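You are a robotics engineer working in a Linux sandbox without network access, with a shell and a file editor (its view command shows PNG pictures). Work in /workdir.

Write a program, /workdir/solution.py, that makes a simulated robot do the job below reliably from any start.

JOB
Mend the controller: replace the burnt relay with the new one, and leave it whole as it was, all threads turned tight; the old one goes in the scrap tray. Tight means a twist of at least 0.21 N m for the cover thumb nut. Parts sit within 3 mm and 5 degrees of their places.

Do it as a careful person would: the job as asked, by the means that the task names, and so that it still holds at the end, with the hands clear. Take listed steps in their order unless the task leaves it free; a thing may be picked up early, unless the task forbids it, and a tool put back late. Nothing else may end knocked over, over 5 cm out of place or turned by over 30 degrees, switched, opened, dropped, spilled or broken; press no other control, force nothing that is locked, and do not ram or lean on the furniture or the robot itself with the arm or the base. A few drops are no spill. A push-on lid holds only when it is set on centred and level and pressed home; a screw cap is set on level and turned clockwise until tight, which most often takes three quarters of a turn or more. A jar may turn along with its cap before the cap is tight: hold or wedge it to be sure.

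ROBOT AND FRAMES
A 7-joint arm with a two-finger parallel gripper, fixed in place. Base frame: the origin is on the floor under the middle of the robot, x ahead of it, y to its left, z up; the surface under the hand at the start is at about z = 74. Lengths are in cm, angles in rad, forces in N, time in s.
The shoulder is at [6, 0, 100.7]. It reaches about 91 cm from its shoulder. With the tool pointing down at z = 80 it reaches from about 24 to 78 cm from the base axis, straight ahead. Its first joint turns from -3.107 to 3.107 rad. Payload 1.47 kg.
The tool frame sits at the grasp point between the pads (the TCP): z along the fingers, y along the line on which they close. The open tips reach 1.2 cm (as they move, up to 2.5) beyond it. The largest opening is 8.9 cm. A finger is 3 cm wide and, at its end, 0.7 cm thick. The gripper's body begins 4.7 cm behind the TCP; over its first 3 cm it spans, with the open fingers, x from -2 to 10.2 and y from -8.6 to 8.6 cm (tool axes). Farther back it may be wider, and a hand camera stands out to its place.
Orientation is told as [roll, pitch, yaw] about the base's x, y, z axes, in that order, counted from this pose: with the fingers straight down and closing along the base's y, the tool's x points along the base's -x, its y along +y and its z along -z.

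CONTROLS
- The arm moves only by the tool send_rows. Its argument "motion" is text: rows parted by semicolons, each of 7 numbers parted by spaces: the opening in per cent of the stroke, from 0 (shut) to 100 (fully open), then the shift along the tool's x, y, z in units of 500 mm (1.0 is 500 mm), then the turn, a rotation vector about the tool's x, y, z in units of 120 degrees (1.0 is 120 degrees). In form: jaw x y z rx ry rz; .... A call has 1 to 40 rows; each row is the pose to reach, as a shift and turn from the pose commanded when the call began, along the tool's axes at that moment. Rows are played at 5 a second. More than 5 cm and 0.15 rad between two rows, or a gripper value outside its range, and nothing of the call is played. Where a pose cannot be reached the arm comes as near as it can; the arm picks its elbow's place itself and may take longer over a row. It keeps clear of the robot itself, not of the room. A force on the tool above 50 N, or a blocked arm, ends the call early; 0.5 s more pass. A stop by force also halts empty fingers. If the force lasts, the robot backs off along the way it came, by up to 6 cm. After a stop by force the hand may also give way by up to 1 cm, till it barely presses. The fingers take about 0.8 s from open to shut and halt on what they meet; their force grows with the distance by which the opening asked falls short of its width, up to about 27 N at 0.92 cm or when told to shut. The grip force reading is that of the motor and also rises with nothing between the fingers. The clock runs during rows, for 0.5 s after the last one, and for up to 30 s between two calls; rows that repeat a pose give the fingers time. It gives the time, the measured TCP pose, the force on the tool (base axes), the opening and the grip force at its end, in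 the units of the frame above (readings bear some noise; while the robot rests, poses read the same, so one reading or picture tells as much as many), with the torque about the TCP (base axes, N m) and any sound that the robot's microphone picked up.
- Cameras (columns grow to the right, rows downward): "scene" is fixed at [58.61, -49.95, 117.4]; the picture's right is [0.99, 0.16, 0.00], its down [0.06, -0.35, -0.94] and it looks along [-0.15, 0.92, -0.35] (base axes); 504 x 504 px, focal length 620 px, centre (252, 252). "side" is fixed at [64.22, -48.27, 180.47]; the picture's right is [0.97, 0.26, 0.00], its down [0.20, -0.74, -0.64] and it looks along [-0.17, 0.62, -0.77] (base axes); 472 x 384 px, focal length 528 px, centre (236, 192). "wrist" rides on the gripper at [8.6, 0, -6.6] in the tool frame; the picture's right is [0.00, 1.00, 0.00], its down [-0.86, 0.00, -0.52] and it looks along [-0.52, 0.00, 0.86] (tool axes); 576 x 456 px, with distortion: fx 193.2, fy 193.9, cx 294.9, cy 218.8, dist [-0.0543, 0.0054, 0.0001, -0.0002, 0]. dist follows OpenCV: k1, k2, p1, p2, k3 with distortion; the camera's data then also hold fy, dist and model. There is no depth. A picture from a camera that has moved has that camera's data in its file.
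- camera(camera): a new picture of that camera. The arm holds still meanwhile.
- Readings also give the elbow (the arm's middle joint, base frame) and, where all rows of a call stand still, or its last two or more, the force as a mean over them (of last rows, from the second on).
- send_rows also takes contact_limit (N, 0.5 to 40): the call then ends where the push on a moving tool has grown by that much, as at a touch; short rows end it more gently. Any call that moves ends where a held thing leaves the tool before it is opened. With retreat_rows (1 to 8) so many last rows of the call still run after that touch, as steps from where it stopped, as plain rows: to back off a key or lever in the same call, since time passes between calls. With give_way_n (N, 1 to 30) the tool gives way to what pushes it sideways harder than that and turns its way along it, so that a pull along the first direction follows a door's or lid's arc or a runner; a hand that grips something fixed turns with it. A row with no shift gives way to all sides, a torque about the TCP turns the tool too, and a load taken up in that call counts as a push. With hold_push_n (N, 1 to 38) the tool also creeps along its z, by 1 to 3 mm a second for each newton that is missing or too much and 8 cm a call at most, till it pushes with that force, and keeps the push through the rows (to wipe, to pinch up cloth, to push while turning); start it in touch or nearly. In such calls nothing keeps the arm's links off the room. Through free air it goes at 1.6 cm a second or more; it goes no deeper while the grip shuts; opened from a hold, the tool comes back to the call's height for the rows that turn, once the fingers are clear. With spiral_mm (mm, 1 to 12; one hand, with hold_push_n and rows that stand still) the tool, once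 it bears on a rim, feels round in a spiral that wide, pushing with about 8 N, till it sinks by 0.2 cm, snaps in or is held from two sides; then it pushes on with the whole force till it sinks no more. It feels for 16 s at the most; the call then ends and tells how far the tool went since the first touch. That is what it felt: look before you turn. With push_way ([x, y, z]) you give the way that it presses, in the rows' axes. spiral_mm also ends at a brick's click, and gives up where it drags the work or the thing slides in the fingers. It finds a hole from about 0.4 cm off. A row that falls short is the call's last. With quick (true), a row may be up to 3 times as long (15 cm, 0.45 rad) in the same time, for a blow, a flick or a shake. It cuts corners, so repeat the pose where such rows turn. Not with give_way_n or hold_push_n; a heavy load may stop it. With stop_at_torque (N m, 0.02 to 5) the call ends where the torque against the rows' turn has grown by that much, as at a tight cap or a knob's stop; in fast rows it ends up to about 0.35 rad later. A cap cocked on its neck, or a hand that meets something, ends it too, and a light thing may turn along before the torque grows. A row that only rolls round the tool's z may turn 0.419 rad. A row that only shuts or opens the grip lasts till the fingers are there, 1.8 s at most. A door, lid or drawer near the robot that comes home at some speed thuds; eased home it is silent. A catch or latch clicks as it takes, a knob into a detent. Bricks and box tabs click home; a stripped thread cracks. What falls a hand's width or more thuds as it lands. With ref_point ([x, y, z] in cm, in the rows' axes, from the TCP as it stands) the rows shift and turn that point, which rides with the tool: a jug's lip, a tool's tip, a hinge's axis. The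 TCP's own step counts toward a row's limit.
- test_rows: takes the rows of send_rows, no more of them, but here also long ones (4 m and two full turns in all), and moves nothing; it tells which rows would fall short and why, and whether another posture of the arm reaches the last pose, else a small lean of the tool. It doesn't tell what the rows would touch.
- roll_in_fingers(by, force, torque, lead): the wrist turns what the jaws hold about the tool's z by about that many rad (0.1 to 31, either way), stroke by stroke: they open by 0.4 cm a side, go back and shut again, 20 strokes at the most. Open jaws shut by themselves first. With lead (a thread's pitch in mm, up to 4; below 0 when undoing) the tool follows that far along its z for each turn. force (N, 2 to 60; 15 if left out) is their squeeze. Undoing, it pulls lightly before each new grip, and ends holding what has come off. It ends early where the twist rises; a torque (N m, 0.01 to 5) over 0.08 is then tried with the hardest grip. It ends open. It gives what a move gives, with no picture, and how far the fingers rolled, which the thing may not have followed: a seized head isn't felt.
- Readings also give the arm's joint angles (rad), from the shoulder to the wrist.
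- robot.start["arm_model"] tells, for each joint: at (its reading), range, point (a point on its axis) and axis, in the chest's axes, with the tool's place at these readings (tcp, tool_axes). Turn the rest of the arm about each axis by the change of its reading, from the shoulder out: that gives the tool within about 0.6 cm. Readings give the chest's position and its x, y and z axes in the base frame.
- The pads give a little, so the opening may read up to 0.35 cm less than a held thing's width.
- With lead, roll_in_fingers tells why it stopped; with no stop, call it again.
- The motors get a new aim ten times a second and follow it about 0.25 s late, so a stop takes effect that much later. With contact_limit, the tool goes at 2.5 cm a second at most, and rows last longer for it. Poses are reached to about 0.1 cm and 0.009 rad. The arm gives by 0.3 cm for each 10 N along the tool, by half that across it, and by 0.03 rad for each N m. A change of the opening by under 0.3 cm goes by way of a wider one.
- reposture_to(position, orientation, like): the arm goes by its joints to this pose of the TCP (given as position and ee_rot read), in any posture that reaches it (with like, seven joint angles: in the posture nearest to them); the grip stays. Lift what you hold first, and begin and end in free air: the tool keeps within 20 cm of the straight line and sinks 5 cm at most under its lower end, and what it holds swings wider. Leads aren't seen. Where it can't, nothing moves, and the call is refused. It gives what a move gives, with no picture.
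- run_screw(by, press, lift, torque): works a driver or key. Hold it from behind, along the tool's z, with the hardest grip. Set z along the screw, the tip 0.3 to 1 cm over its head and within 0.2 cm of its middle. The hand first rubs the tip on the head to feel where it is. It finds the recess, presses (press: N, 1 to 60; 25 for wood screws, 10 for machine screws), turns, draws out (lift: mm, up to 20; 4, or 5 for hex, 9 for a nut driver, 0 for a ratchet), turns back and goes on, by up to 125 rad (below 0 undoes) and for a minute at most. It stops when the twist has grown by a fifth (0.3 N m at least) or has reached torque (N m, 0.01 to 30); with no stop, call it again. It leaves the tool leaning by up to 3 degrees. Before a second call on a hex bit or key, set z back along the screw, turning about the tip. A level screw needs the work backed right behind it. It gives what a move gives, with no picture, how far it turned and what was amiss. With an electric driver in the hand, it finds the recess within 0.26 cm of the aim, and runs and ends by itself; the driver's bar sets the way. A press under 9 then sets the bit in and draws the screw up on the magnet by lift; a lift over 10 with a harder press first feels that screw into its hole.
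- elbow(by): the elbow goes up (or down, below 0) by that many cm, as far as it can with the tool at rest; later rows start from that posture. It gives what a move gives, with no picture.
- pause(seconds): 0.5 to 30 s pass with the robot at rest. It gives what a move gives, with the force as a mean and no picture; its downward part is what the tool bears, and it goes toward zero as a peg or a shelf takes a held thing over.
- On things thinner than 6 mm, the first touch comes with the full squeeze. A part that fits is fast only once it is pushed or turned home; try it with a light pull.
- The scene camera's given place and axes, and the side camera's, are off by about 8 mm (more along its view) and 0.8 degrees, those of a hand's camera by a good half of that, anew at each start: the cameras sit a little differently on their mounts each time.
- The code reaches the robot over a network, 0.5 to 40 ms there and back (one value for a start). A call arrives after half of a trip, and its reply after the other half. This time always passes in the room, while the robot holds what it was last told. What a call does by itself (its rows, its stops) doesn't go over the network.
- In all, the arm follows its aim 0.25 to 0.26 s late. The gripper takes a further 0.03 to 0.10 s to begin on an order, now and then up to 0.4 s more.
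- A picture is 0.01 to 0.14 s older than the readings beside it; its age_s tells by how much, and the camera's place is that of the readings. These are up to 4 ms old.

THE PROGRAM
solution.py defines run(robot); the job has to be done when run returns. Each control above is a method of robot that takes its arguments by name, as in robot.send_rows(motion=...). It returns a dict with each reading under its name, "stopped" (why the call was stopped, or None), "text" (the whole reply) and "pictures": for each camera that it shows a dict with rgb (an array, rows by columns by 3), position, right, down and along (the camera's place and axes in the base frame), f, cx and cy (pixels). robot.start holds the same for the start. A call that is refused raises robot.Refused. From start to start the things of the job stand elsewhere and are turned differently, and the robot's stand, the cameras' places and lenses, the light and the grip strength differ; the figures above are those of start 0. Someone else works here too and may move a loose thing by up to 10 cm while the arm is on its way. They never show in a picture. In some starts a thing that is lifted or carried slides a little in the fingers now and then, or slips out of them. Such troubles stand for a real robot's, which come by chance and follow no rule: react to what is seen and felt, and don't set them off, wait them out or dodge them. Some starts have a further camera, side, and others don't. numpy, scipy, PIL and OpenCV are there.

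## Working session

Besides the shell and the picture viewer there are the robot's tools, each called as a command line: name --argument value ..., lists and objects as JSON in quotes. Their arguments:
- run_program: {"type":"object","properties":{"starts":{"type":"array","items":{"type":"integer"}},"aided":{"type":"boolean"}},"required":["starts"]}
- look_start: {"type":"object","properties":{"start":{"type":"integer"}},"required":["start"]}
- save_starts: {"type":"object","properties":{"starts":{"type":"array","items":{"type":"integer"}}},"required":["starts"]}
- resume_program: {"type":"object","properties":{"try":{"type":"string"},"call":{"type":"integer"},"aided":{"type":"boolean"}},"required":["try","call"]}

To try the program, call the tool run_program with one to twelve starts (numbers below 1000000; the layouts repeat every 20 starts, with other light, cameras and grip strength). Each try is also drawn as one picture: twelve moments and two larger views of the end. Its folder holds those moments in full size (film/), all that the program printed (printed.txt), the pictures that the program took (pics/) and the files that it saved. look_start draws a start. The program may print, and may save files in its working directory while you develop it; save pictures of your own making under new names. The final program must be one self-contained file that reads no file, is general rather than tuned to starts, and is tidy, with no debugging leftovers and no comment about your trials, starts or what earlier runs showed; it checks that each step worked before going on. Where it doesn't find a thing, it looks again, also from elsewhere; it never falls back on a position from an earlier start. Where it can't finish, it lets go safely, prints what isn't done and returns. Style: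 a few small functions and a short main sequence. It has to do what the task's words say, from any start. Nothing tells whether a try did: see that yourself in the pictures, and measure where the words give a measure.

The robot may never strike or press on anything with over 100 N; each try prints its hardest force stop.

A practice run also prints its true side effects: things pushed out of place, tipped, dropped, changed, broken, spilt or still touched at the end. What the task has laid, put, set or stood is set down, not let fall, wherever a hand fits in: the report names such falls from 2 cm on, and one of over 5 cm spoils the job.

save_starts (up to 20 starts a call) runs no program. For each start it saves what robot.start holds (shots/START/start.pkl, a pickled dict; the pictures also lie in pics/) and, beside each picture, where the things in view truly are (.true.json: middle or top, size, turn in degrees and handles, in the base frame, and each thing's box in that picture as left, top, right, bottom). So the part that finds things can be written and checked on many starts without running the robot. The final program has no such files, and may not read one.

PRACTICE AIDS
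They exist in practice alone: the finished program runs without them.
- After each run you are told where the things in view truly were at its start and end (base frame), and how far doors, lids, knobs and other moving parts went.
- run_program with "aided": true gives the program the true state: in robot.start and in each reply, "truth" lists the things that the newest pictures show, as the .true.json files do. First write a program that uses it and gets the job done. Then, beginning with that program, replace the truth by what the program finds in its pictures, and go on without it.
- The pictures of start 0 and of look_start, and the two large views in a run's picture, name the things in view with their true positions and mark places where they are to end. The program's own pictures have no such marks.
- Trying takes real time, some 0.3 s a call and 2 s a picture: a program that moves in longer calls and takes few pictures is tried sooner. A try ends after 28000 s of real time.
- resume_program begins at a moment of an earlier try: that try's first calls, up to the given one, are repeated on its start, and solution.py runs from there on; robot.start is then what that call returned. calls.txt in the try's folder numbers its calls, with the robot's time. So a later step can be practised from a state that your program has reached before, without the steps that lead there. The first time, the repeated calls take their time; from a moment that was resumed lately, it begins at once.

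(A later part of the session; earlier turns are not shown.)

run_program --starts '[136,137,138,139,140,141,142,143,144,145,146,149]'

```text
start 136: the program ran to its end; ended at 937 s after 524 calls; force stops 0; side effects: none; picture: runs/044_start136/film.png
truly, at the start (base frame, cm): controller cover middle [37.2, 31.8, 82.7], turned -45.0 degrees; relay middle [66.7, 10.2, 76.5], turned 111.0 degrees; cover thumb nut middle [29.6, 39.5, 82.4], turned -45.0 degrees; cover thumb nut middle [44.8, 24.2, 82.4], turned -45.0 degrees; scrap tray top [59.1, 18.4, 74.4], turned -45.0 degrees; kiln controller middle [37.2, 31.8, 78.2], turned -45.0 degrees
truly, at the end (base frame, cm): controller cover middle [37.1, 31.9, 82.7], turned -45.0 degrees; relay middle [37.2, 31.8, 77.8], turned 135.0 degrees; cover thumb nut middle [29.5, 39.4, 82.4], turned 40.0 degrees; cover thumb nut middle [44.8, 24.2, 82.4], turned -142.0 degrees; burnt relay middle [59.1, 18.4, 76.9], turned -90.0 degrees; scrap tray top [59.1, 18.4, 74.4], turned -45.0 degrees; kiln controller middle [37.2, 31.8, 78.2], turned -45.0 degrees; leaflet middle [59.5, 42.4, 87.3], turned -44.0 degrees; spares holder middle [47.8, 9.2, 75.1], turned -45.0 degrees; scrap tray middle [59.1, 18.4, 75.5], turned -45.0 degrees
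The controller is mended.

start 137: the program ran to its end; ended at 901 s after 520 calls; force stops 0; side effects: none; picture: runs/044_start137/film.png
truly, at the start (base frame, cm): controller cover middle [33.7, 35.4, 82.7], turned -45.0 degrees; relay middle [41.6, 7.0, 76.5], turned 48.0 degrees; cover thumb nut middle [26.0, 43.0, 82.4], turned -45.0 degrees; cover thumb nut middle [41.3, 27.7, 82.4], turned -45.0 degrees; scrap tray top [55.6, 21.9, 74.4], turned -45.0 degrees; kiln controller middle [33.7, 35.4, 78.2], turned -45.0 degrees; leaflet middle [60.2, 44.8, 87.3], turned -36.0 degrees
truly, at the end (base frame, cm): controller cover middle [33.6, 35.3, 82.7], turned -45.0 degrees; relay middle [33.6, 35.4, 77.8], turned 135.0 degrees; cover thumb nut middle [26.0, 43.0, 82.4], turned 43.0 degrees; cover thumb nut middle [41.3, 27.7, 82.4], turned 67.0 degrees; burnt relay middle [55.5, 21.8, 76.9], turned 0.0 degrees; scrap tray top [55.6, 21.9, 74.4], turned -45.0 degrees; kiln controller middle [33.6, 35.3, 78.2], turned -45.0 degrees; leaflet middle [60.2, 44.8, 87.3], turned -36.0 degrees; spares holder middle [44.3, 12.7, 75.1], turned -45.0 degrees; scrap tray middle [55.6, 21.9, 75.5], turned -45.0 degrees
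The controller is mended.

start 138: the program ran to its end; ended at 1047 s after 632 calls; force stops 0; side effects: none; picture: runs/044_start138/film.png
truly, at the start (base frame, cm): controller cover middle [47.8, 35.4, 82.7], turned -45.0 degrees; relay middle [53.8, 17.4, 75.7], turned -172.0 degrees; cover thumb nut middle [40.2, 43.0, 82.4], turned -45.0 degrees; cover thumb nut middle [55.4, 27.7, 82.4], turned -45.0 degrees; scrap tray top [66.1, 24.4, 74.4], turned 42.0 degrees; spares holder middle [56.1, 8.9, 75.1], turned -51.0 degrees
truly, at the end (base frame, cm): controller cover middle [47.8, 35.3, 82.7], turned -45.0 degrees; relay middle [47.8, 35.3, 77.8], turned 135.0 degrees; cover thumb nut middle [40.1, 43.0, 82.4], turned 177.0 degrees; cover thumb nut middle [55.4, 27.7, 82.4], turned -130.0 degrees; burnt relay middle [66.0, 24.3, 76.9], turned -48.0 degrees; scrap tray top [66.1, 24.4, 74.4], turned 42.0 degrees; kiln controller middle [47.7, 35.3, 78.2], turned -45.0 degrees; leaflet middle [65.5, 56.4, 87.3], turned -39.0 degrees; scrap tray middle [66.1, 24.4, 75.5], turned 42.0 degrees; spares holder middle [56.1, 8.9, 75.1], turned -51.0 degrees
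Trouble: the keeper bar has moved
The controller is mended.

start 139: the program ran to its end; ended at 870 s after 516 calls; force stops 0; side effects: none; picture: runs/044_start139/film.png
truly, at the start (base frame, cm): controller cover middle [47.8, 35.4, 82.7], turned -45.0 degrees; relay middle [67.4, 11.4, 76.5], turned -112.0 degrees; cover thumb nut middle [40.2, 43.0, 82.4], turned -45.0 degrees; cover thumb nut middle [55.4, 27.7, 82.4], turned -45.0 degrees; scrap tray top [69.7, 21.9, 74.4], turned -45.0 degrees; kiln controller middle [47.8, 35.4, 78.2], turned -45.0 degrees
truly, at the end (base frame, cm): controller cover middle [47.8, 35.4, 82.7], turned -45.0 degrees; relay middle [47.7, 35.4, 77.8], turned -45.0 degrees; cover thumb nut middle [40.2, 43.0, 82.4], turned -19.0 degrees; cover thumb nut middle [55.4, 27.7, 82.4], turned -129.0 degrees; burnt relay middle [69.8, 21.9, 76.9], turned 0.0 degrees; scrap tray top [69.7, 21.9, 74.4], turned -45.0 degrees; kiln controller middle [47.8, 35.4, 78.2], turned -45.0 degrees; leaflet middle [60.9, 56.9, 87.3], turned -32.0 degrees; spares holder middle [58.4, 12.7, 75.1], turned -45.0 degrees; scrap tray middle [69.7, 21.9, 75.5], turned -45.0 degrees
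The controller is mended.

start 140: the program ran to its end; ended at 933 s after 556 calls; force stops 0; side effects: none; picture: runs/044_start140/film.png
truly, at the start (base frame, cm): controller cover middle [44.3, 38.9, 82.7], turned -45.0 degrees; relay middle [68.5, 7.8, 76.5], turned 57.0 degrees; cover thumb nut middle [36.6, 46.5, 82.4], turned -45.0 degrees; cover thumb nut middle [51.9, 31.3, 82.4], turned -45.0 degrees; scrap tray top [66.2, 25.5, 74.4], turned -45.0 degrees
truly, at the end (base frame, cm): controller cover middle [44.2, 38.9, 82.7], turned -45.0 degrees; relay middle [44.3, 38.9, 77.8], turned 135.0 degrees; cover thumb nut middle [36.6, 46.6, 82.4], turned -113.0 degrees; cover thumb nut middle [51.9, 31.3, 82.4], turned 15.0 degrees; burnt relay middle [66.2, 25.4, 76.9], turned -90.0 degrees; scrap tray top [66.2, 25.5, 74.4], turned -45.0 degrees; kiln controller middle [44.3, 38.9, 78.2], turned -45.0 degrees; leaflet middle [56.8, 59.6, 87.3], turned -41.0 degrees; spares holder middle [54.9, 16.3, 75.1], turned -45.0 degrees; scrap tray middle [66.2, 25.5, 75.5], turned -45.0 degrees
Trouble: it slipped out of the fingers
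The controller is mended.

start 141: the program ran to its end; ended at 899 s after 541 calls; force stops 0; side effects: none; picture: runs/044_start141/film.png
truly, at the start (base frame, cm): controller cover middle [40.7, 35.4, 82.7], turned -45.0 degrees; relay middle [60.5, 4.7, 76.5], turned -7.0 degrees; cover thumb nut middle [33.1, 43.0, 82.4], turned -45.0 degrees; cover thumb nut middle [48.4, 27.7, 82.4], turned -45.0 degrees; scrap tray top [62.6, 21.9, 74.4], turned -45.0 degrees; spares holder middle [51.3, 12.7, 75.1], turned -45.0 degrees; scrap tray middle [62.6, 21.9, 75.5], turned -45.0 degrees; kiln controller middle [40.7, 35.4, 78.2], turned -45.0 degrees
truly, at the end (base frame, cm): controller cover middle [40.6, 35.3, 82.7], turned -45.0 degrees; relay middle [40.6, 35.4, 77.8], turned -45.0 degrees; cover thumb nut middle [33.0, 43.0, 82.4], turned -6.0 degrees; cover thumb nut middle [48.3, 27.7, 82.4], turned 1.0 degrees; burnt relay middle [62.7, 21.9, 76.9], turned -90.0 degrees; scrap tray top [62.7, 21.9, 74.4], turned -45.0 degrees; kiln controller middle [40.6, 35.3, 78.2], turned -45.0 degrees; leaflet middle [62.7, 47.9, 87.3], turned -41.0 degrees; spares holder middle [51.3, 12.7, 75.1], turned -45.0 degrees; scrap tray middle [62.7, 21.9, 75.5], turned -45.0 degrees
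Trouble: the cover has moved
The controller is mended.

start 142: the program ran to its end; ended at 931 s after 540 calls; force stops 0; side effects: none; picture: runs/044_start142/film.png
truly, at the start (base frame, cm): controller cover middle [37.2, 38.9, 82.7], turned -45.0 degrees; relay middle [36.6, 18.9, 76.5], turned 129.0 degrees; cover thumb nut middle [29.6, 46.5, 82.4], turned -45.0 degrees; cover thumb nut middle [44.8, 31.3, 82.4], turned -45.0 degrees; scrap tray top [59.1, 25.5, 74.4], turned -45.0 degrees; kiln controller middle [37.2, 38.9, 78.2], turned -45.0 degrees; leaflet middle [45.7, 65.8, 87.3], turned -41.0 degrees
truly, at the end (base frame, cm): controller cover middle [37.1, 38.8, 82.7], turned -45.0 degrees; relay middle [37.1, 38.9, 77.8], turned 135.0 degrees; cover thumb nut middle [29.5, 46.5, 82.4], turned -32.0 degrees; cover thumb nut middle [44.8, 31.2, 82.4], turned 8.0 degrees; burnt relay middle [59.1, 25.5, 76.9], turned 0.0 degrees; scrap tray top [59.1, 25.5, 74.4], turned -45.0 degrees; kiln controller middle [37.2, 38.9, 78.2], turned -45.0 degrees; leaflet middle [45.7, 65.8, 87.3], turned -41.0 degrees; spares holder middle [47.8, 16.3, 75.1], turned -45.0 degrees; scrap tray middle [59.1, 25.5, 75.5], turned -45.0 degrees
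The controller is mended.

start 143: the program ran to its end; ended at 900 s after 553 calls; force stops 0; side effects: none; picture: runs/044_start143/film.png
truly, at the start (base frame, cm): controller cover middle [37.2, 38.9, 82.7], turned -45.0 degrees; relay middle [46.8, 8.6, 76.5], turned 54.0 degrees; cover thumb nut middle [29.6, 46.5, 82.4], turned -45.0 degrees; cover thumb nut middle [44.8, 31.3, 82.4], turned -45.0 degrees; scrap tray top [59.1, 25.5, 74.4], turned -45.0 degrees; kiln controller middle [37.2, 38.9, 78.2], turned -45.0 degrees; leaflet middle [48.9, 59.1, 87.3], turned -53.0 degrees
truly, at the end (base frame, cm): controller cover middle [37.2, 38.9, 82.7], turned -45.0 degrees; relay middle [37.1, 38.9, 77.8], turned 135.0 degrees; cover thumb nut middle [29.5, 46.5, 82.4], turned -10.0 degrees; cover thumb nut middle [44.8, 31.2, 82.4], turned -10.0 degrees; burnt relay middle [59.1, 25.4, 76.9], turned 0.0 degrees; scrap tray top [59.1, 25.5, 74.4], turned -45.0 degrees; kiln controller middle [37.2, 38.9, 78.2], turned -45.0 degrees; leaflet middle [48.9, 59.1, 87.3], turned -53.0 degrees; spares holder middle [47.8, 16.3, 75.1], turned -45.0 degrees; scrap tray middle [59.1, 25.5, 75.5], turned -45.0 degrees
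Trouble: it slipped out of the fingers
The controller is mended.

start 144: the program ran to its end; ended at 974 s after 588 calls; force stops 0; side effects: none; picture: runs/044_start144/film.png
truly, at the start (base frame, cm): controller cover middle [40.7, 42.4, 82.7], turned -45.0 degrees; relay middle [41.7, 19.7, 76.5], turned 162.0 degrees; cover thumb nut middle [33.1, 50.1, 82.4], turned -45.0 degrees; cover thumb nut middle [48.4, 34.8, 82.4], turned -45.0 degrees; scrap tray top [62.6, 29.0, 74.4], turned -45.0 degrees; spares holder middle [51.3, 19.8, 75.1], turned -45.0 degrees
truly, at the end (base frame, cm): controller cover middle [40.7, 42.5, 82.7], turned -45.0 degrees; relay middle [40.6, 42.5, 77.8], turned 135.0 degrees; cover thumb nut middle [33.0, 50.0, 82.4], turned -133.0 degrees; cover thumb nut middle [48.3, 34.8, 82.4], turned -121.0 degrees; burnt relay middle [62.7, 28.9, 76.9], turned 0.0 degrees; scrap tray top [62.7, 29.0, 74.4], turned -45.0 degrees; kiln controller middle [40.7, 42.4, 78.2], turned -45.0 degrees; leaflet middle [66.2, 58.1, 87.3], turned -47.0 degrees; spares holder middle [51.3, 19.8, 75.1], turned -45.0 degrees; scrap tray middle [62.7, 29.0, 75.5], turned -45.0 degrees
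Trouble: the new relay has moved
The controller is mended.

start 145: the program ran to its end; ended at 942 s after 556 calls; force stops 0; side effects: none; picture: runs/044_start145/film.png
truly, at the start (base frame, cm): controller cover middle [37.2, 38.9, 82.7], turned -45.0 degrees; relay middle [56.3, 8.5, 76.5], turned -8.0 degrees; cover thumb nut middle [29.6, 46.5, 82.4], turned -45.0 degrees; cover thumb nut middle [44.8, 31.3, 82.4], turned -45.0 degrees; scrap tray top [59.1, 25.5, 74.4], turned -45.0 degrees; kiln controller middle [37.2, 38.9, 78.2], turned -45.0 degrees; spares holder middle [47.8, 16.3, 75.1], turned -45.0 degrees; leaflet middle [60.0, 48.3, 87.3], turned -46.0 degrees; scrap tray middle [59.1, 25.5, 75.5], turned -45.0 degrees
truly, at the end (base frame, cm): controller cover middle [37.2, 38.8, 82.7], turned -44.0 degrees; relay middle [37.1, 38.9, 77.8], turned -45.0 degrees; cover thumb nut middle [29.5, 46.5, 82.4], turned -130.0 degrees; cover thumb nut middle [44.8, 31.2, 82.4], turned 24.0 degrees; burnt relay middle [59.0, 25.5, 76.9], turned 0.0 degrees; scrap tray top [59.1, 25.5, 74.4], turned -45.0 degrees; kiln controller middle [37.1, 38.8, 78.2], turned -45.0 degrees; leaflet middle [60.0, 48.3, 87.3], turned -46.0 degrees; spares holder middle [47.8, 16.3, 75.1], turned -45.0 degrees; scrap tray middle [59.1, 25.5, 75.5], turned -45.0 degrees
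The controller is mended.

start 146: the program ran to its end; ended at 946 s after 557 calls; force stops 0; side effects: none; picture: runs/044_start146/film.png
truly, at the start (base frame, cm): controller cover middle [44.3, 46.0, 82.7], turned -45.0 degrees; relay middle [64.2, 21.2, 76.5], turned -70.0 degrees; cover thumb nut middle [36.6, 53.6, 82.4], turned -45.0 degrees; cover thumb nut middle [51.9, 38.3, 82.4], turned -45.0 degrees; scrap tray top [66.2, 32.5, 74.4], turned -45.0 degrees; spares holder middle [54.9, 23.3, 75.1], turned -45.0 degrees
truly, at the end (base frame, cm): controller cover middle [44.1, 46.0, 82.7], turned -45.0 degrees; relay middle [44.2, 46.0, 77.8], turned -45.0 degrees; cover thumb nut middle [36.5, 53.6, 82.4], turned -138.0 degrees; cover thumb nut middle [51.9, 38.3, 82.4], turned -136.0 degrees; burnt relay middle [66.2, 32.6, 76.9], turned 0.0 degrees; scrap tray top [66.2, 32.5, 74.4], turned -45.0 degrees; kiln controller middle [44.2, 45.9, 78.2], turned -45.0 degrees; leaflet middle [56.3, 68.5, 87.3], turned -57.0 degrees; spares holder middle [54.9, 23.3, 75.1], turned -45.0 degrees; scrap tray middle [66.2, 32.5, 75.5], turned -45.0 degrees
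The controller is mended.

start 149: the program ran to its end; ended at 930 s after 542 calls; force stops 0; side effects: none; picture: runs/044_start149/film.png
truly, at the start (base frame, cm): controller cover middle [37.2, 31.8, 82.7], turned -45.0 degrees; relay middle [32.3, 15.4, 76.5], turned 47.0 degrees; cover thumb nut middle [29.6, 39.5, 82.4], turned -45.0 degrees; cover thumb nut middle [44.8, 24.2, 82.4], turned -45.0 degrees; scrap tray top [59.1, 18.4, 74.4], turned -45.0 degrees; spares holder middle [47.8, 9.2, 75.1], turned -45.0 degrees; scrap tray middle [59.1, 18.4, 75.5], turned -45.0 degrees
truly, at the end (base frame, cm): controller cover middle [37.1, 31.8, 82.7], turned -45.0 degrees; relay middle [37.2, 31.8, 77.8], turned -45.0 degrees; cover thumb nut middle [29.5, 39.4, 82.4], turned 28.0 degrees; cover thumb nut middle [44.8, 24.1, 82.4], turned -43.0 degrees; burnt relay middle [59.1, 18.4, 76.9], turned -90.0 degrees; scrap tray top [59.1, 18.4, 74.4], turned -45.0 degrees; kiln controller middle [37.2, 31.8, 78.2], turned -45.0 degrees; leaflet middle [53.0, 48.8, 87.3], turned -44.0 degrees; spares holder middle [47.8, 9.2, 75.1], turned -45.0 degrees; scrap tray middle [59.1, 18.4, 75.5], turned -45.0 degrees
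The controller is mended.
```

```bash
cd /workdir; cmp solution.py dev/main_v11.py && echo same; wc solution.py; ls runs/044 | head -30; ls runs/044/* | head -40
```

```text
same
 1236  8182 62517 solution.pyls: cannot access 'runs/044': No such file or directory
ls: cannot access 'runs/044/*': No such file or directory
```

```bash
cd /workdir; sed -n 1,420p solution.py
```

```text
"""Mends the kiln controller: opens it, swaps the burnt relay for the new one and closes it again.

Lengths are in cm and angles in rad; poses are 4 x 4 matrices. A part's own frame has its origin under
its middle, x along its long side and z up. Parts are found by fitting their outlines to pictures.
"""
import itertools
from dataclasses import dataclass, replace
from functools import cached_property

import cv2
import numpy as np
from numpy.linalg import inv, norm
from scipy.spatial.transform import Rotation


class Retry(Exception):
    """A step went wrong in a way that another attempt may put right."""


# ---------------------------------------------------------------- geometry

def pose(x=0., y=0., z=0., rx=0., ry=0., rz=0.):
    T = np.eye(4)
    T[:3, :3], T[:3, 3] = Rotation.from_rotvec([rx, ry, rz]).as_matrix(), [x, y, z]
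    return T


def numbers(T):
    """The shift and the rotation vector of a pose."""
    return np.r_[T[:3, 3], Rotation.from_matrix(T[:3, :3]).as_rotvec()]


def moved(T, points):
    return np.asarray(points, float) @ T[:3, :3].T + T[:3, 3]


def heading(T):
    return np.arctan2(-T[0, 1], T[1, 1])


def azimuth(T):
    return np.arctan2(T[1, 3], T[0, 3])


def tilt(axis, onto):
    """The least turn that lays an axis along another, either way round, as a rotation vector."""
    return Rotation.align_vectors(onto, axis * np.copysign(1, axis @ onto))[0].as_rotvec()


def wrap(angle):
    return (angle + np.pi) % (2 * np.pi) - np.pi


def box(xs, ys, zs):
    return np.array(list(itertools.product(xs, ys, zs)), float)


def disc(radius, z):
    return np.array([[radius * np.cos(a), radius * np.sin(a), z] for a in np.arange(16) * np.pi / 8])


def walls(block, thickness=.4):
    """The four walls of an open box that is given by its corners and has its middle over the origin."""
    x, y, z = block.max(0)
    return ([box([-x, x], [side * y, side * (y - thickness)], [0, z]) for side in (1, -1)]
            + [box([side * x, side * (x - thickness)], [-y, y], [0, z]) for side in (1, -1)])


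def behind(block, eye, points):
    """Which points a block, given by its corners, hides from the eye."""
    t = (np.array([block.min(0) + .02, block.max(0) - .02])[:, None] - eye) / (points - eye + 1e-9)
    enter, leave = t.min(0).max(1), t.max(0).min(1)
    return (enter < leave) & (enter < 1) & (leave > 0)


def gaps(block, points):
    """How far points are from a block."""
    return norm(np.maximum(block.min(0) - points, points - block.max(0)).clip(0), axis=1)


def barred(starts, ends, obstacles):
    """Which of the straight ways from the starts to the ends meet an obstacle, given as a pose and a block."""
    return np.any([behind(block, moved(inv(T), starts), moved(inv(T), ends)) for T, block in obstacles], axis=0)


def crowding(points, obstacles):
    """How much the points crowd the obstacles: a little for each that is near, about 9 for each that they hit."""
    room = np.array([gaps(block, moved(inv(T), points)).min() for T, block in obstacles])
    return sum(.5 * (1.5 - room).clip(0) ** 2 + 8 * (1 - room / .35).clip(0))


# ---------------------------------------------------------------- the parts and the hand

@dataclass(eq=False)
class Part:
    name: str
    patches: list               # (corners, colour) of convex patches; the search starts from the first
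    solid: np.ndarray           # the block that is gripped, and that hides what is behind it
    marks: callable = None      # gives the pixels of a view that look like the first patch
    rests: tuple = (np.eye(4),)  # the ways in which it can lie
    turns: int = 1              # how many headings to try; 0 for a round part
    lit: bool = False           # its upper face stands out as pale
    good: float = .6            # the score from which a fit is believed

    @cached_property
    def corners(self):
        return np.concatenate([self.solid] + [corners for corners, _ in self.patches])

    @cached_property
    def span(self):
        return np.ptp(self.corners, axis=0).max()

    @cached_property
    def hold(self):
        """The middle and the size of what the fingers close on."""
        block = self.solid if self.span > 10 else self.corners
        return (block.min(0) + block.max(0)) / 2, np.ptp(block, axis=0)

    def look(self, T):
        """What the part looks like in this pose."""
        return self if self.turns or abs(T[2, 2]) > .7 else DIM_NUT

    def apart(self, A, B):
        """The farthest that a point of the part is from itself in the two poses."""
        points = self.corners if self.turns else self.solid * [0, 0, 1]
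        return norm(moved(A, points) - moved(B, points), axis=1).max()


QUARTER = np.pi / 2
R, G, B, BROWN = np.eye(4)                      # a picture's channels; a colour is how they rise into a patch
RED, YELLOW, BLUE, ORANGE, PALE, DARK, SOOTY = R - G, G - B, B - R, .2 * R + 1.2 * (G - B), G, -G, -R
TABLE = 74.                                     # roughly; the survey measures it
TRAY_FLOOR, CASE_FLOOR, RIM, LID, STUD_TOP = .4, .7, 7.4, 7.7, 8.4      # heights over the table
STUD_X, SLOT_XS, RELAY_Z, BAR_Z = 10.8, (-6.2, 0, 6.2), 1.3, 6.3


def hues(low, high):
    def marks(view):
        return cv2.morphologyEx(np.uint8((view.hue > low) & (view.hue < high)), cv2.MORPH_OPEN, np.ones((2, 2)))
    return marks


def dark_spots(pixels):
    def marks(view):
        around = cv2.morphologyEx(view.rgb.min(2), cv2.MORPH_CLOSE, np.ones((pixels, pixels)))
        return (view.rgb.max(2) < .6 * around) & (view.channels @ BROWN < 15)
    return marks


def blue_with_label(view):
    blue = cv2.morphologyEx(hues(200, 245)(view) & view.clear, cv2.MORPH_OPEN, np.ones((3, 3)))
    return cv2.morphologyEx(blue, cv2.MORPH_CLOSE, np.ones((41, 41)))


def scorched(view):
    return view.channels @ BROWN > 15


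def cover_patches(bottom, top):
    slots = [(box([x - .2, x + .2], [3, 6.6], [top]), -RED) for x in np.arange(-5, 6) * 1.2]
    return [(box([-6, 6], [-6.5, -3.1], [top]), YELLOW), (box([-13, 13], [-8, 8], [bottom, top]), RED)] + slots


HANDLE, SHELL = box([-3.5, 3.5], [-.8, .8], [.3, 2.7]), box([-13, 13], [-8, 8], [0, RIM])
BODY, STRIP = box([-1.37, 1.37], [-1.67, 1.67], [.83, 4.97]), box([-11.9, 11.9], [-1.1, 1.1], [0, .8])
LABELS = [(box([-1.3, 1.3], [y], [2.7, 4.6]), PALE) for y in (-1.67, 1.67)]
PINS = [(box([x - .28, x + .28], [y], [0, .8]), YELLOW) for x in (-.7, .7) for y in (-.85, .85)]
HOLES = [(disc(.43, .8) + [x, 0, 0], .6 * B - R) for x in (-STUD_X, STUD_X)]
LIES = (pose(), pose(rx=QUARTER), pose(ry=QUARTER), pose(rx=np.pi))
BLOCK, KNOB = box([-3, 3], [-3, 3], [0, 2.2]), box([-1.4, 1.4], [-1.4, 1.4], [0, 1.4])
TUMBLES = Rotation.from_quat(np.random.default_rng(0).normal(size=(120, 4))).as_rotvec()
TUB = np.r_[box([-5.97, 5.97], [-4.5, 4.5], [0, 3]), box([-5.5, 5.5], [-4.97, 4.97], [0, 3])]
BORE, KNURL = (disc(.34, 1.4), DARK), (np.r_[disc(1.38, 0), disc(1.38, 1.4)], SOOTY)

CONTROLLER = Part('controller', cover_patches(0, LID), HANDLE + [0, 0, RIM], hues(45, 70), turns=2)
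ROUGHLY = replace(CONTROLLER, good=.45)
CASE = Part('case', [(SHELL, RED)], SHELL * .01)
SHUT_CASE = Part('case', [(SHELL * [1, 1, LID / RIM], RED)], SHELL * .01)
COVER = Part('cover', cover_patches(0, .3), HANDLE, hues(45, 70), turns=2)
BAR = Part('keeper bar', [(STRIP, ORANGE)] + HOLES, STRIP, hues(12, 38), turns=2, good=.5)
RELAY = Part('new relay', [(BODY, BLUE)] + LABELS + PINS, BODY, blue_with_label, LIES, 8, lit=True, good=.5)
BURNT = Part('burnt relay', [(BODY, BROWN + .4 * R - .7 * G)] + PINS, BODY, scorched, LIES[:3], 8, good=.42)
TRAY = Part('scrap tray', [(TUB, YELLOW)], TUB * .01, hues(41, 70), turns=8)
HOLDER = Part('wooden holder', [(BLOCK, R - B)], BLOCK, hues(20, 42), turns=1, good=.5)
STUD = Part('stud', [(disc(.21, 0), B)], disc(.1, -1), turns=0)
NUT = Part('nut', [BORE, (disc(1.32, 1.4), PALE)], KNOB, dark_spots(17), turns=0, good=.42)
DIM_NUT = Part('nut on its edge, or in the fingers', [KNURL], disc(.1, .7), dark_spots(41), LIES[1:2], 4, good=.5)
NUTS = {side: replace(NUT, name=f'{word} thumb nut') for side, word in ((1, 'right'), (-1, 'left'))}
LONG, RELAYS = (COVER, BAR), (RELAY, BURNT)

WALLS = walls(SHELL)
FIXTURES = [box([3, 8.7], [3.7, 7.2], [0, 4.8]), box([-8.6, 8.6], [-6.8, -4.9], [0, 2.7])]   # transformer, terminals
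FIXTURES += [box([x - 1.9, x + 1.9], [-2.3, 2.3], [0, 3]) for x in SLOT_XS]
FIXTURES += [box([x - .4, x + .4], [-.4, .4], [0, STUD_TOP]) for x in (-STUD_X, STUD_X)]
BACKDROP = [box([-32, 32], [11.5 + .4 * z, 40], [0, z + 5]) for z in range(0, 25, 5)]  # kept free for the leaflet
PARKING = {NUTS[1]: (-3, -14), NUTS[-1]: (-11, -14), COVER: (-30, 0), BAR: (-32, -13.5),
           RELAY: (7, -15), BURNT: (7, -15)}
LOOKOUTS = [(-27, 3), (0, -8), (26, 3), (0, 3), (36, -8), (-36, -8), (16, -8), (-16, -8)]

DOWN = pose(ry=np.pi)           # the tool pointing down
TIP = 2.47                      # from the tool's origin to the fingertips
LENS = pose(8.6, 0, -6.6, ry=-.543) @ pose(rz=QUARTER)
STROKE, PITCH = 2.5, .1         # how far the wrist turns each way on a nut, and the thread's pitch
LEAN = .96                      # of the hand that takes a lying relay to stand it up
FLAT, LOOSE = np.array([2, 2, 0, 0, 0, .5]), np.array([2, 2, 1, .1, .1, .5])


def upright(tool):
    return pose(*tool[:3, 3], rz=heading(tool)) @ DOWN


def hand_points(opening):
    """Points all over the hand, in the tool's frame."""
    half = opening / 2
    zs = np.linspace(-4.3 - .45 * half, TIP, 13)
    ys = np.interp(zs, [zs[0], -2.3, -1.4, 1.1, 1.3], half + np.array([5.3 - .15 * half, 1.9, 1.3, 1.3, .7]))
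    fingers = [box(np.linspace(-1.5, 1.5, 6), [-y, y], [z]) for y, z in [(half, TIP), *zip(ys, zs)]]
    body = box(np.linspace(-2.6, 2.6, 5), np.linspace(-5.2, 5.2, 9), [-4.4])
    camera = box([6.6, 8.5, 10.4], [-1.5, 0, 1.5], [-6.6, -10])
    wrist = box([-6, -3, 0, 4], [-5, -2.5, 0, 2.5, 5], [-8.5, -12, -16, -22])
    return np.concatenate(fingers + [body, camera, wrist])


# ---------------------------------------------------------------- seeing

class View:
    """A picture with its camera. With an opening it is the hand's camera, and the hand is masked.

    The mount corrects the camera's place; grey is the colour in which it shows the table.
    """

    def __init__(self, picture, opening=None, mount=np.eye(4), grey=np.full(3, 128.)):
        self.given = np.eye(4)
        self.given[:3] = np.transpose([picture[key] for key in ('right', 'down', 'along', 'position')])
        self.pose = self.given @ mount
        self.focal = np.array([picture['f'], picture.get('fy', picture['f'])])
        self.centre = np.array([picture['cx'], picture['cy']])
        self.dist = np.array(picture.get('dist', np.zeros(5)), float)
        self.rgb = cv2.GaussianBlur(np.float32(picture['rgb'] * (grey.mean() / grey)), (0, 0), .6)
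        hue, saturation, value = cv2.split(cv2.cvtColor(self.rgb, cv2.COLOR_RGB2HSV))
        self.hue = hue * (saturation > .3) * (saturation * value > 10)
        warm, dull = cv2.split(-np.diff(np.log(self.rgb + 3)))
        brown = (170 * dull - 25).clip(0, 50) * (warm > .45 * dull) * (warm < 2 * dull) * (warm + dull < 1.1)
        brown *= cv2.dilate(self.rgb[..., 0], np.ones((5, 5))) < 2.2 * grey.mean()      # bare wood is much paler
        self.channels, self.masks = np.dstack([self.rgb, cv2.GaussianBlur(brown, (0, 0), 1)]), {}
        self.clear = np.pad(np.ones(np.subtract(self.rgb.shape[:2], 6), np.uint8), 3)
        if opening is not None:
            self.mask_hand(opening / 2)

    def mask_hand(self, half):
        self.clear[int(self.centre[1] + .76 * self.focal[1]):] = 0
        tip = TIP + .15 - .06 * half ** 2
        finger = np.r_[box([-1.6, 1.6], [half + .25, half + 1], [tip]),
                       box([-1.6, 1.6], [half + .25, half + 1.6], [tip - 4])]
        link = np.r_[box([-2, 2], [half + .6, half + 2.8], [tip - 4]), box([-2, 2], [2, half + 4.5], [-5])]
        for corners, side in itertools.product((finger, link), (1, -1)):
            self.hide(corners * [1, side, 1], self.given @ inv(LENS))

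    def hull(self, corners, T):
        return cv2.convexHull(np.int32(self.pixels(corners, T).round().clip(-9999, 9999)))

    def hide(self, corners, T):
        """Leaves a known thing out of the search."""
        cv2.fillConvexPoly(self.clear, self.hull(corners, T), 0)
        self.masks = {}

    def rays(self, points, T):
        q = moved(inv(self.pose) @ T, points)
        return q[:, :2] / np.maximum(q[:, 2:], .05)

    def pixels(self, points, T):
        xy = self.rays(points, T)
        r = np.minimum((xy ** 2).sum(1, keepdims=True), 5)
        k1, k2, p1, p2, k3 = self.dist
        bent = xy * (1 + k1 * r + k2 * r ** 2 + k3 * r ** 3 + 2 * xy @ [[p2], [p1]]) + r * [p2, p1]
        return bent * self.focal + self.centre

    def on_level(self, uv, z):
        """Where the rays through these pixels meet the height z."""
        xy = cv2.undistortPoints(((uv - self.centre) / self.focal)[:, None], np.eye(3), self.dist)[:, 0]
        rays = np.c_[xy, np.ones(len(xy))] @ self.pose[:3, :3].T
        return self.pose[:3, 3] + rays * (z - self.pose[2, 3]) / np.minimum(rays[:, 2:], -1e-3)

    def colours(self, points, T):
        """The colours at these points of the frame T, and which of the points are in sight."""
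        uv = self.pixels(points, T)[None]
        return sample(self.rgb, uv)[0], sample(self.clear, uv)[0] > 0

    def mask(self, part):
        """The pixels that look like the part's first patch."""
        if part.marks not in self.masks:
            self.masks[part.marks] = np.uint8(part.marks(self)) & self.clear
        return self.masks[part.marks]

    def stands_out(self, part, T):
        """By how much more the part's first patch is marked than what lies around it; 0 if it is mostly hidden."""
        hull = self.hull(part.patches[0][0], T)
        left, top = (hull.min((0, 1)) - 5).clip(0, np.subtract(self.clear.shape[::-1], 1))
        right, bottom = (hull.max((0, 1)) + 6).clip(1)
        clear, mask = self.clear[top:bottom, left:right], self.mask(part)[top:bottom, left:right]
        inside = cv2.fillConvexPoly(0 * clear, hull - np.int32([left, top]), 1) & clear
        around = cv2.dilate(inside, np.ones((11, 11))) & clear & ~inside
        in_sight = inside.sum() > (.4 if part.span > 10 else .55) * cv2.contourArea(hull)
        return in_sight * (cv2.mean(mask, inside)[0] - cv2.mean(mask, around)[0])

    def outline(self, part, T):
        """The points of the patches' outlines that are in sight, their pixels, inward normals and colours."""
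        top = part.solid[np.argsort(moved(T, part.solid)[:, 2])[4:]]
        points, sides, inks = [], [], []
        for corners, ink in part.patches + [(top, PALE)] * (part.lit and bool(abs(T[2, :3]).max() > .94)):
            flat = np.float32(self.rays(corners, T) * self.focal)
            ring = cv2.convexHull(flat, returnPoints=False)[:, 0]
            if points and cv2.contourArea(flat[ring]) < .7 * cv2.arcLength(flat[ring], True):
                continue
            side = corners[np.roll(ring, -1)] - corners[ring]
            count = np.ceil(12 * norm(side, axis=1) / (norm(side, axis=1).sum() + .01) ** .5 + 1e-6).astype(int)
            which = np.repeat(np.arange(len(ring)), count)
            share = (np.arange(len(which)) - (count.cumsum() - count)[which] + .5) / count[which]
            points.append(corners[ring][which] + share[:, None] * side[which])
            sides.append(side[which])
            inks += [ink] * len(which)
        points = np.concatenate(points)
        uv = self.pixels(points, T)
        along = self.pixels(points + 1e-3 * np.concatenate(sides), T) - uv
        normals = along[:, ::-1] * [-1, 1] / (norm(along, axis=1, keepdims=True) + 1e-12)
        seen = (sample(self.clear, uv[None])[0] > 0) & ~behind(part.solid, moved(inv(T), self.pose[:3, 3]), points)
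        return points[seen], uv[seen], normals[seen], np.float32(inks)[seen]

    def edges(self, uv, normals, inks, reach):
        """How many pixels along each normal the colour sets in, and how clearly, from 0 to 1."""
        steps = np.arange(-reach - 2, reach + 2.1, .5)
        line = sample(self.channels, uv[:, None] + steps[:, None] * normals[:, None])
        rise, toned = (((v[:, 4:] - v[:, :-4]) * inks[:, None]).sum(2).clip(0) for v in (line, 16 * np.sqrt(line + 4)))
        steps, inner = steps[2:-2], toned[:, 1:-1]
        peaks = inner * (inner >= toned[:, :-2]) * (inner > toned[:, 2:])
        best = (np.sqrt(peaks) * np.exp(-(steps[1:-1] / reach) ** 2)).argmax(1)
        near = rise ** 3 * (abs(steps - steps[best + 1, None]) < 1.6) + 1e-9
        return near @ steps / near.sum(1), (peaks[np.arange(len(uv)), best] / 15).clip(0, 1)


def sample(image, uv):
    return cv2.remap(image, np.float32(uv.clip(-9, 9999)), None, cv2.INTER_LINEAR)


def fit(part, guess, views, slack, reach, rounds=6, axes=np.eye(4), lens_slack=np.zeros(6)):
    """Draws the part's outline onto the edges in the views; gives its pose, a score and a correction of the lens.

    The slack tells how far the pose may be off along and about the axes; the reach, how far off edges are sought.
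    """
    frame = pose(*guess[:3, 3] - axes[:3, 3]) @ axes
    sigma, p = np.r_[slack, lens_slack], np.zeros(12)
    free = np.flatnonzero(sigma)
    nudges, prior = 1e-4 * np.eye(12)[free], sigma[free] ** -2.

    def placed(p, view=None):
        T = frame @ pose(*p[:6]) @ inv(frame) @ guess
        return view.pose @ inv(view.pose @ pose(*p[6:])) @ T if view and lens_slack.any() else T

    for k in range(rounds):
        rows = []
        for view in views:
            points, uv, normals, inks = view.outline(part, placed(p, view))
            if len(points) < 8:
                return guess, 0., np.eye(4)
            pixels = max(2, round(reach * .6 ** k * view.focal[0] / norm(guess[:3, 3] - view.pose[:3, 3])))
            slopes = [((view.pixels(points, placed(p + nudge, view)) - uv) * normals).sum(1) / 1e-4 for nudge in nudges]
            rows.append([*view.edges(uv, normals, inks, pixels), *slopes])
        gap, weight, *slopes = np.hstack(rows)
        J, step = np.transpose(slopes), np.zeros(len(free))
        for width in (pixels, pixels / 2, pixels / 4):
            w = weight / (1 + ((gap - J @ step) / width) ** 2) ** 2
            step = np.linalg.solve(J.T * w @ J + np.diag(prior), J.T * w @ gap - prior * p[free])
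        p[free] += step
    return placed(p), np.mean(weight * np.exp(-(gap - J @ step) ** 2 / 2)), pose(*p[6:])


def refine(part, guess, views, slack=LOOSE, reach=.8, axes=np.eye(4)):
    """Fits the large patches first and then all; gives the pose and its score."""
    large = replace(part, patches=part.patches[:2]) if len(part.patches) > 9 else part
    T = fit(large, guess, views, slack, reach, axes=axes)[0]
    return fit(part, T, views, slack, .2, 2, axes)[:2]


def guesses(part, view, levels):
    """Poses in which the part, resting at one of these heights, would account for a blob of its marks."""
    mark = part.patches[0][0]
    size = np.ptp(mark, axis=0).max()
    borders = cv2.findContours(view.mask(part), cv2.RETR_LIST, cv2.CHAIN_APPROX_NONE)[0]
    for level, rest in itertools.product(levels, part.rests):
        rest = pose(z=level - moved(rest, part.corners)[:, 2].min()) @ rest
        middle = moved(rest, mark.mean(0))
        for blob in (border[:, 0] for border in borders if len(border) > min(24, 5 * size)):
            (x, y), sides, angle = cv2.minAreaRect(np.float32(view.on_level(blob, middle[2])[:, :2]))
            for turn in np.linspace(0, 360, max(1, part.turns), endpoint=False) if .4 < max(sides) / size < 1.9 else ():
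                yield pose(x, y, rz=np.radians(angle + 90 * (sides[1] > sides[0]) + turn)) @ pose(*-middle[:2]) @ rest


def detect(part, views, levels, allowed, slack, known=()):
    """The part's best pose in these views, or None, and by how much its score is better than need be."""
    def marked(T):
        return np.mean([view.stands_out(part, T) for view in views])

    def best(fits, count):
        return sorted(fits, key=lambda found: found[1] + .5 * marked(found[0]))[-count:]

    reach = min(2, .3 * part.span)
    starts = best(((T, 0) for T in guesses(part, views[-1], levels) if allowed(T)), 32)
    rough = best((fit(part, T, views, slack, reach, 4)[:2] for T, _ in starts), 6)
    fits = (refine(part, T, views, slack, reach) for T in [T for T, _ in rough] + list(known))
    found = [(T, score - part.good) for T, score in fits if score > part.good and marked(T) > .3 and allowed(T)]
    return best(found, 1)[0] if found else (None, -1)


def resting(part, T, place):
    """The part set down on this place in several headings, and tilted a little from T to bring a face down."""
    axis, most = (abs(T[2, :3]).argmax(), .35) if part.rests[1:] else (2, .7)   # a flat part on its edge has to topple
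    turn = tilt(T[:3, axis], [0, 0, 1])
    T = pose(0, 0, 0, *turn * most / max(most, norm(turn))) @ T
    T = pose(*-moved(T, part.solid.mean(0))[:2], -moved(T, part.corners)[:, 2].min()) @ T
    return [place @ pose(rz=k * QUARTER / 2 - heading(T)) @ T for k in range(0, 8, {COVER: 8, BAR: 4}.get(part, 1))]
```

```bash
cd /workdir; ls; ls -dt runs/* | head -20
```

```text
dev
pics
runs
shots
solution.py
start0
sum.py
runs/044_start138
runs/044_start144
runs/044_start140
runs/044_start146
runs/044_start145
runs/044_start136
runs/044_start137
runs/044_start143
runs/044_start142
runs/044_start149
runs/044_start139
runs/044_start141
runs/043_start242
runs/043_start240
runs/043_start241
runs/043_start243
runs/043_start244
runs/043_start236
runs/043_start245
runs/043_start132
```

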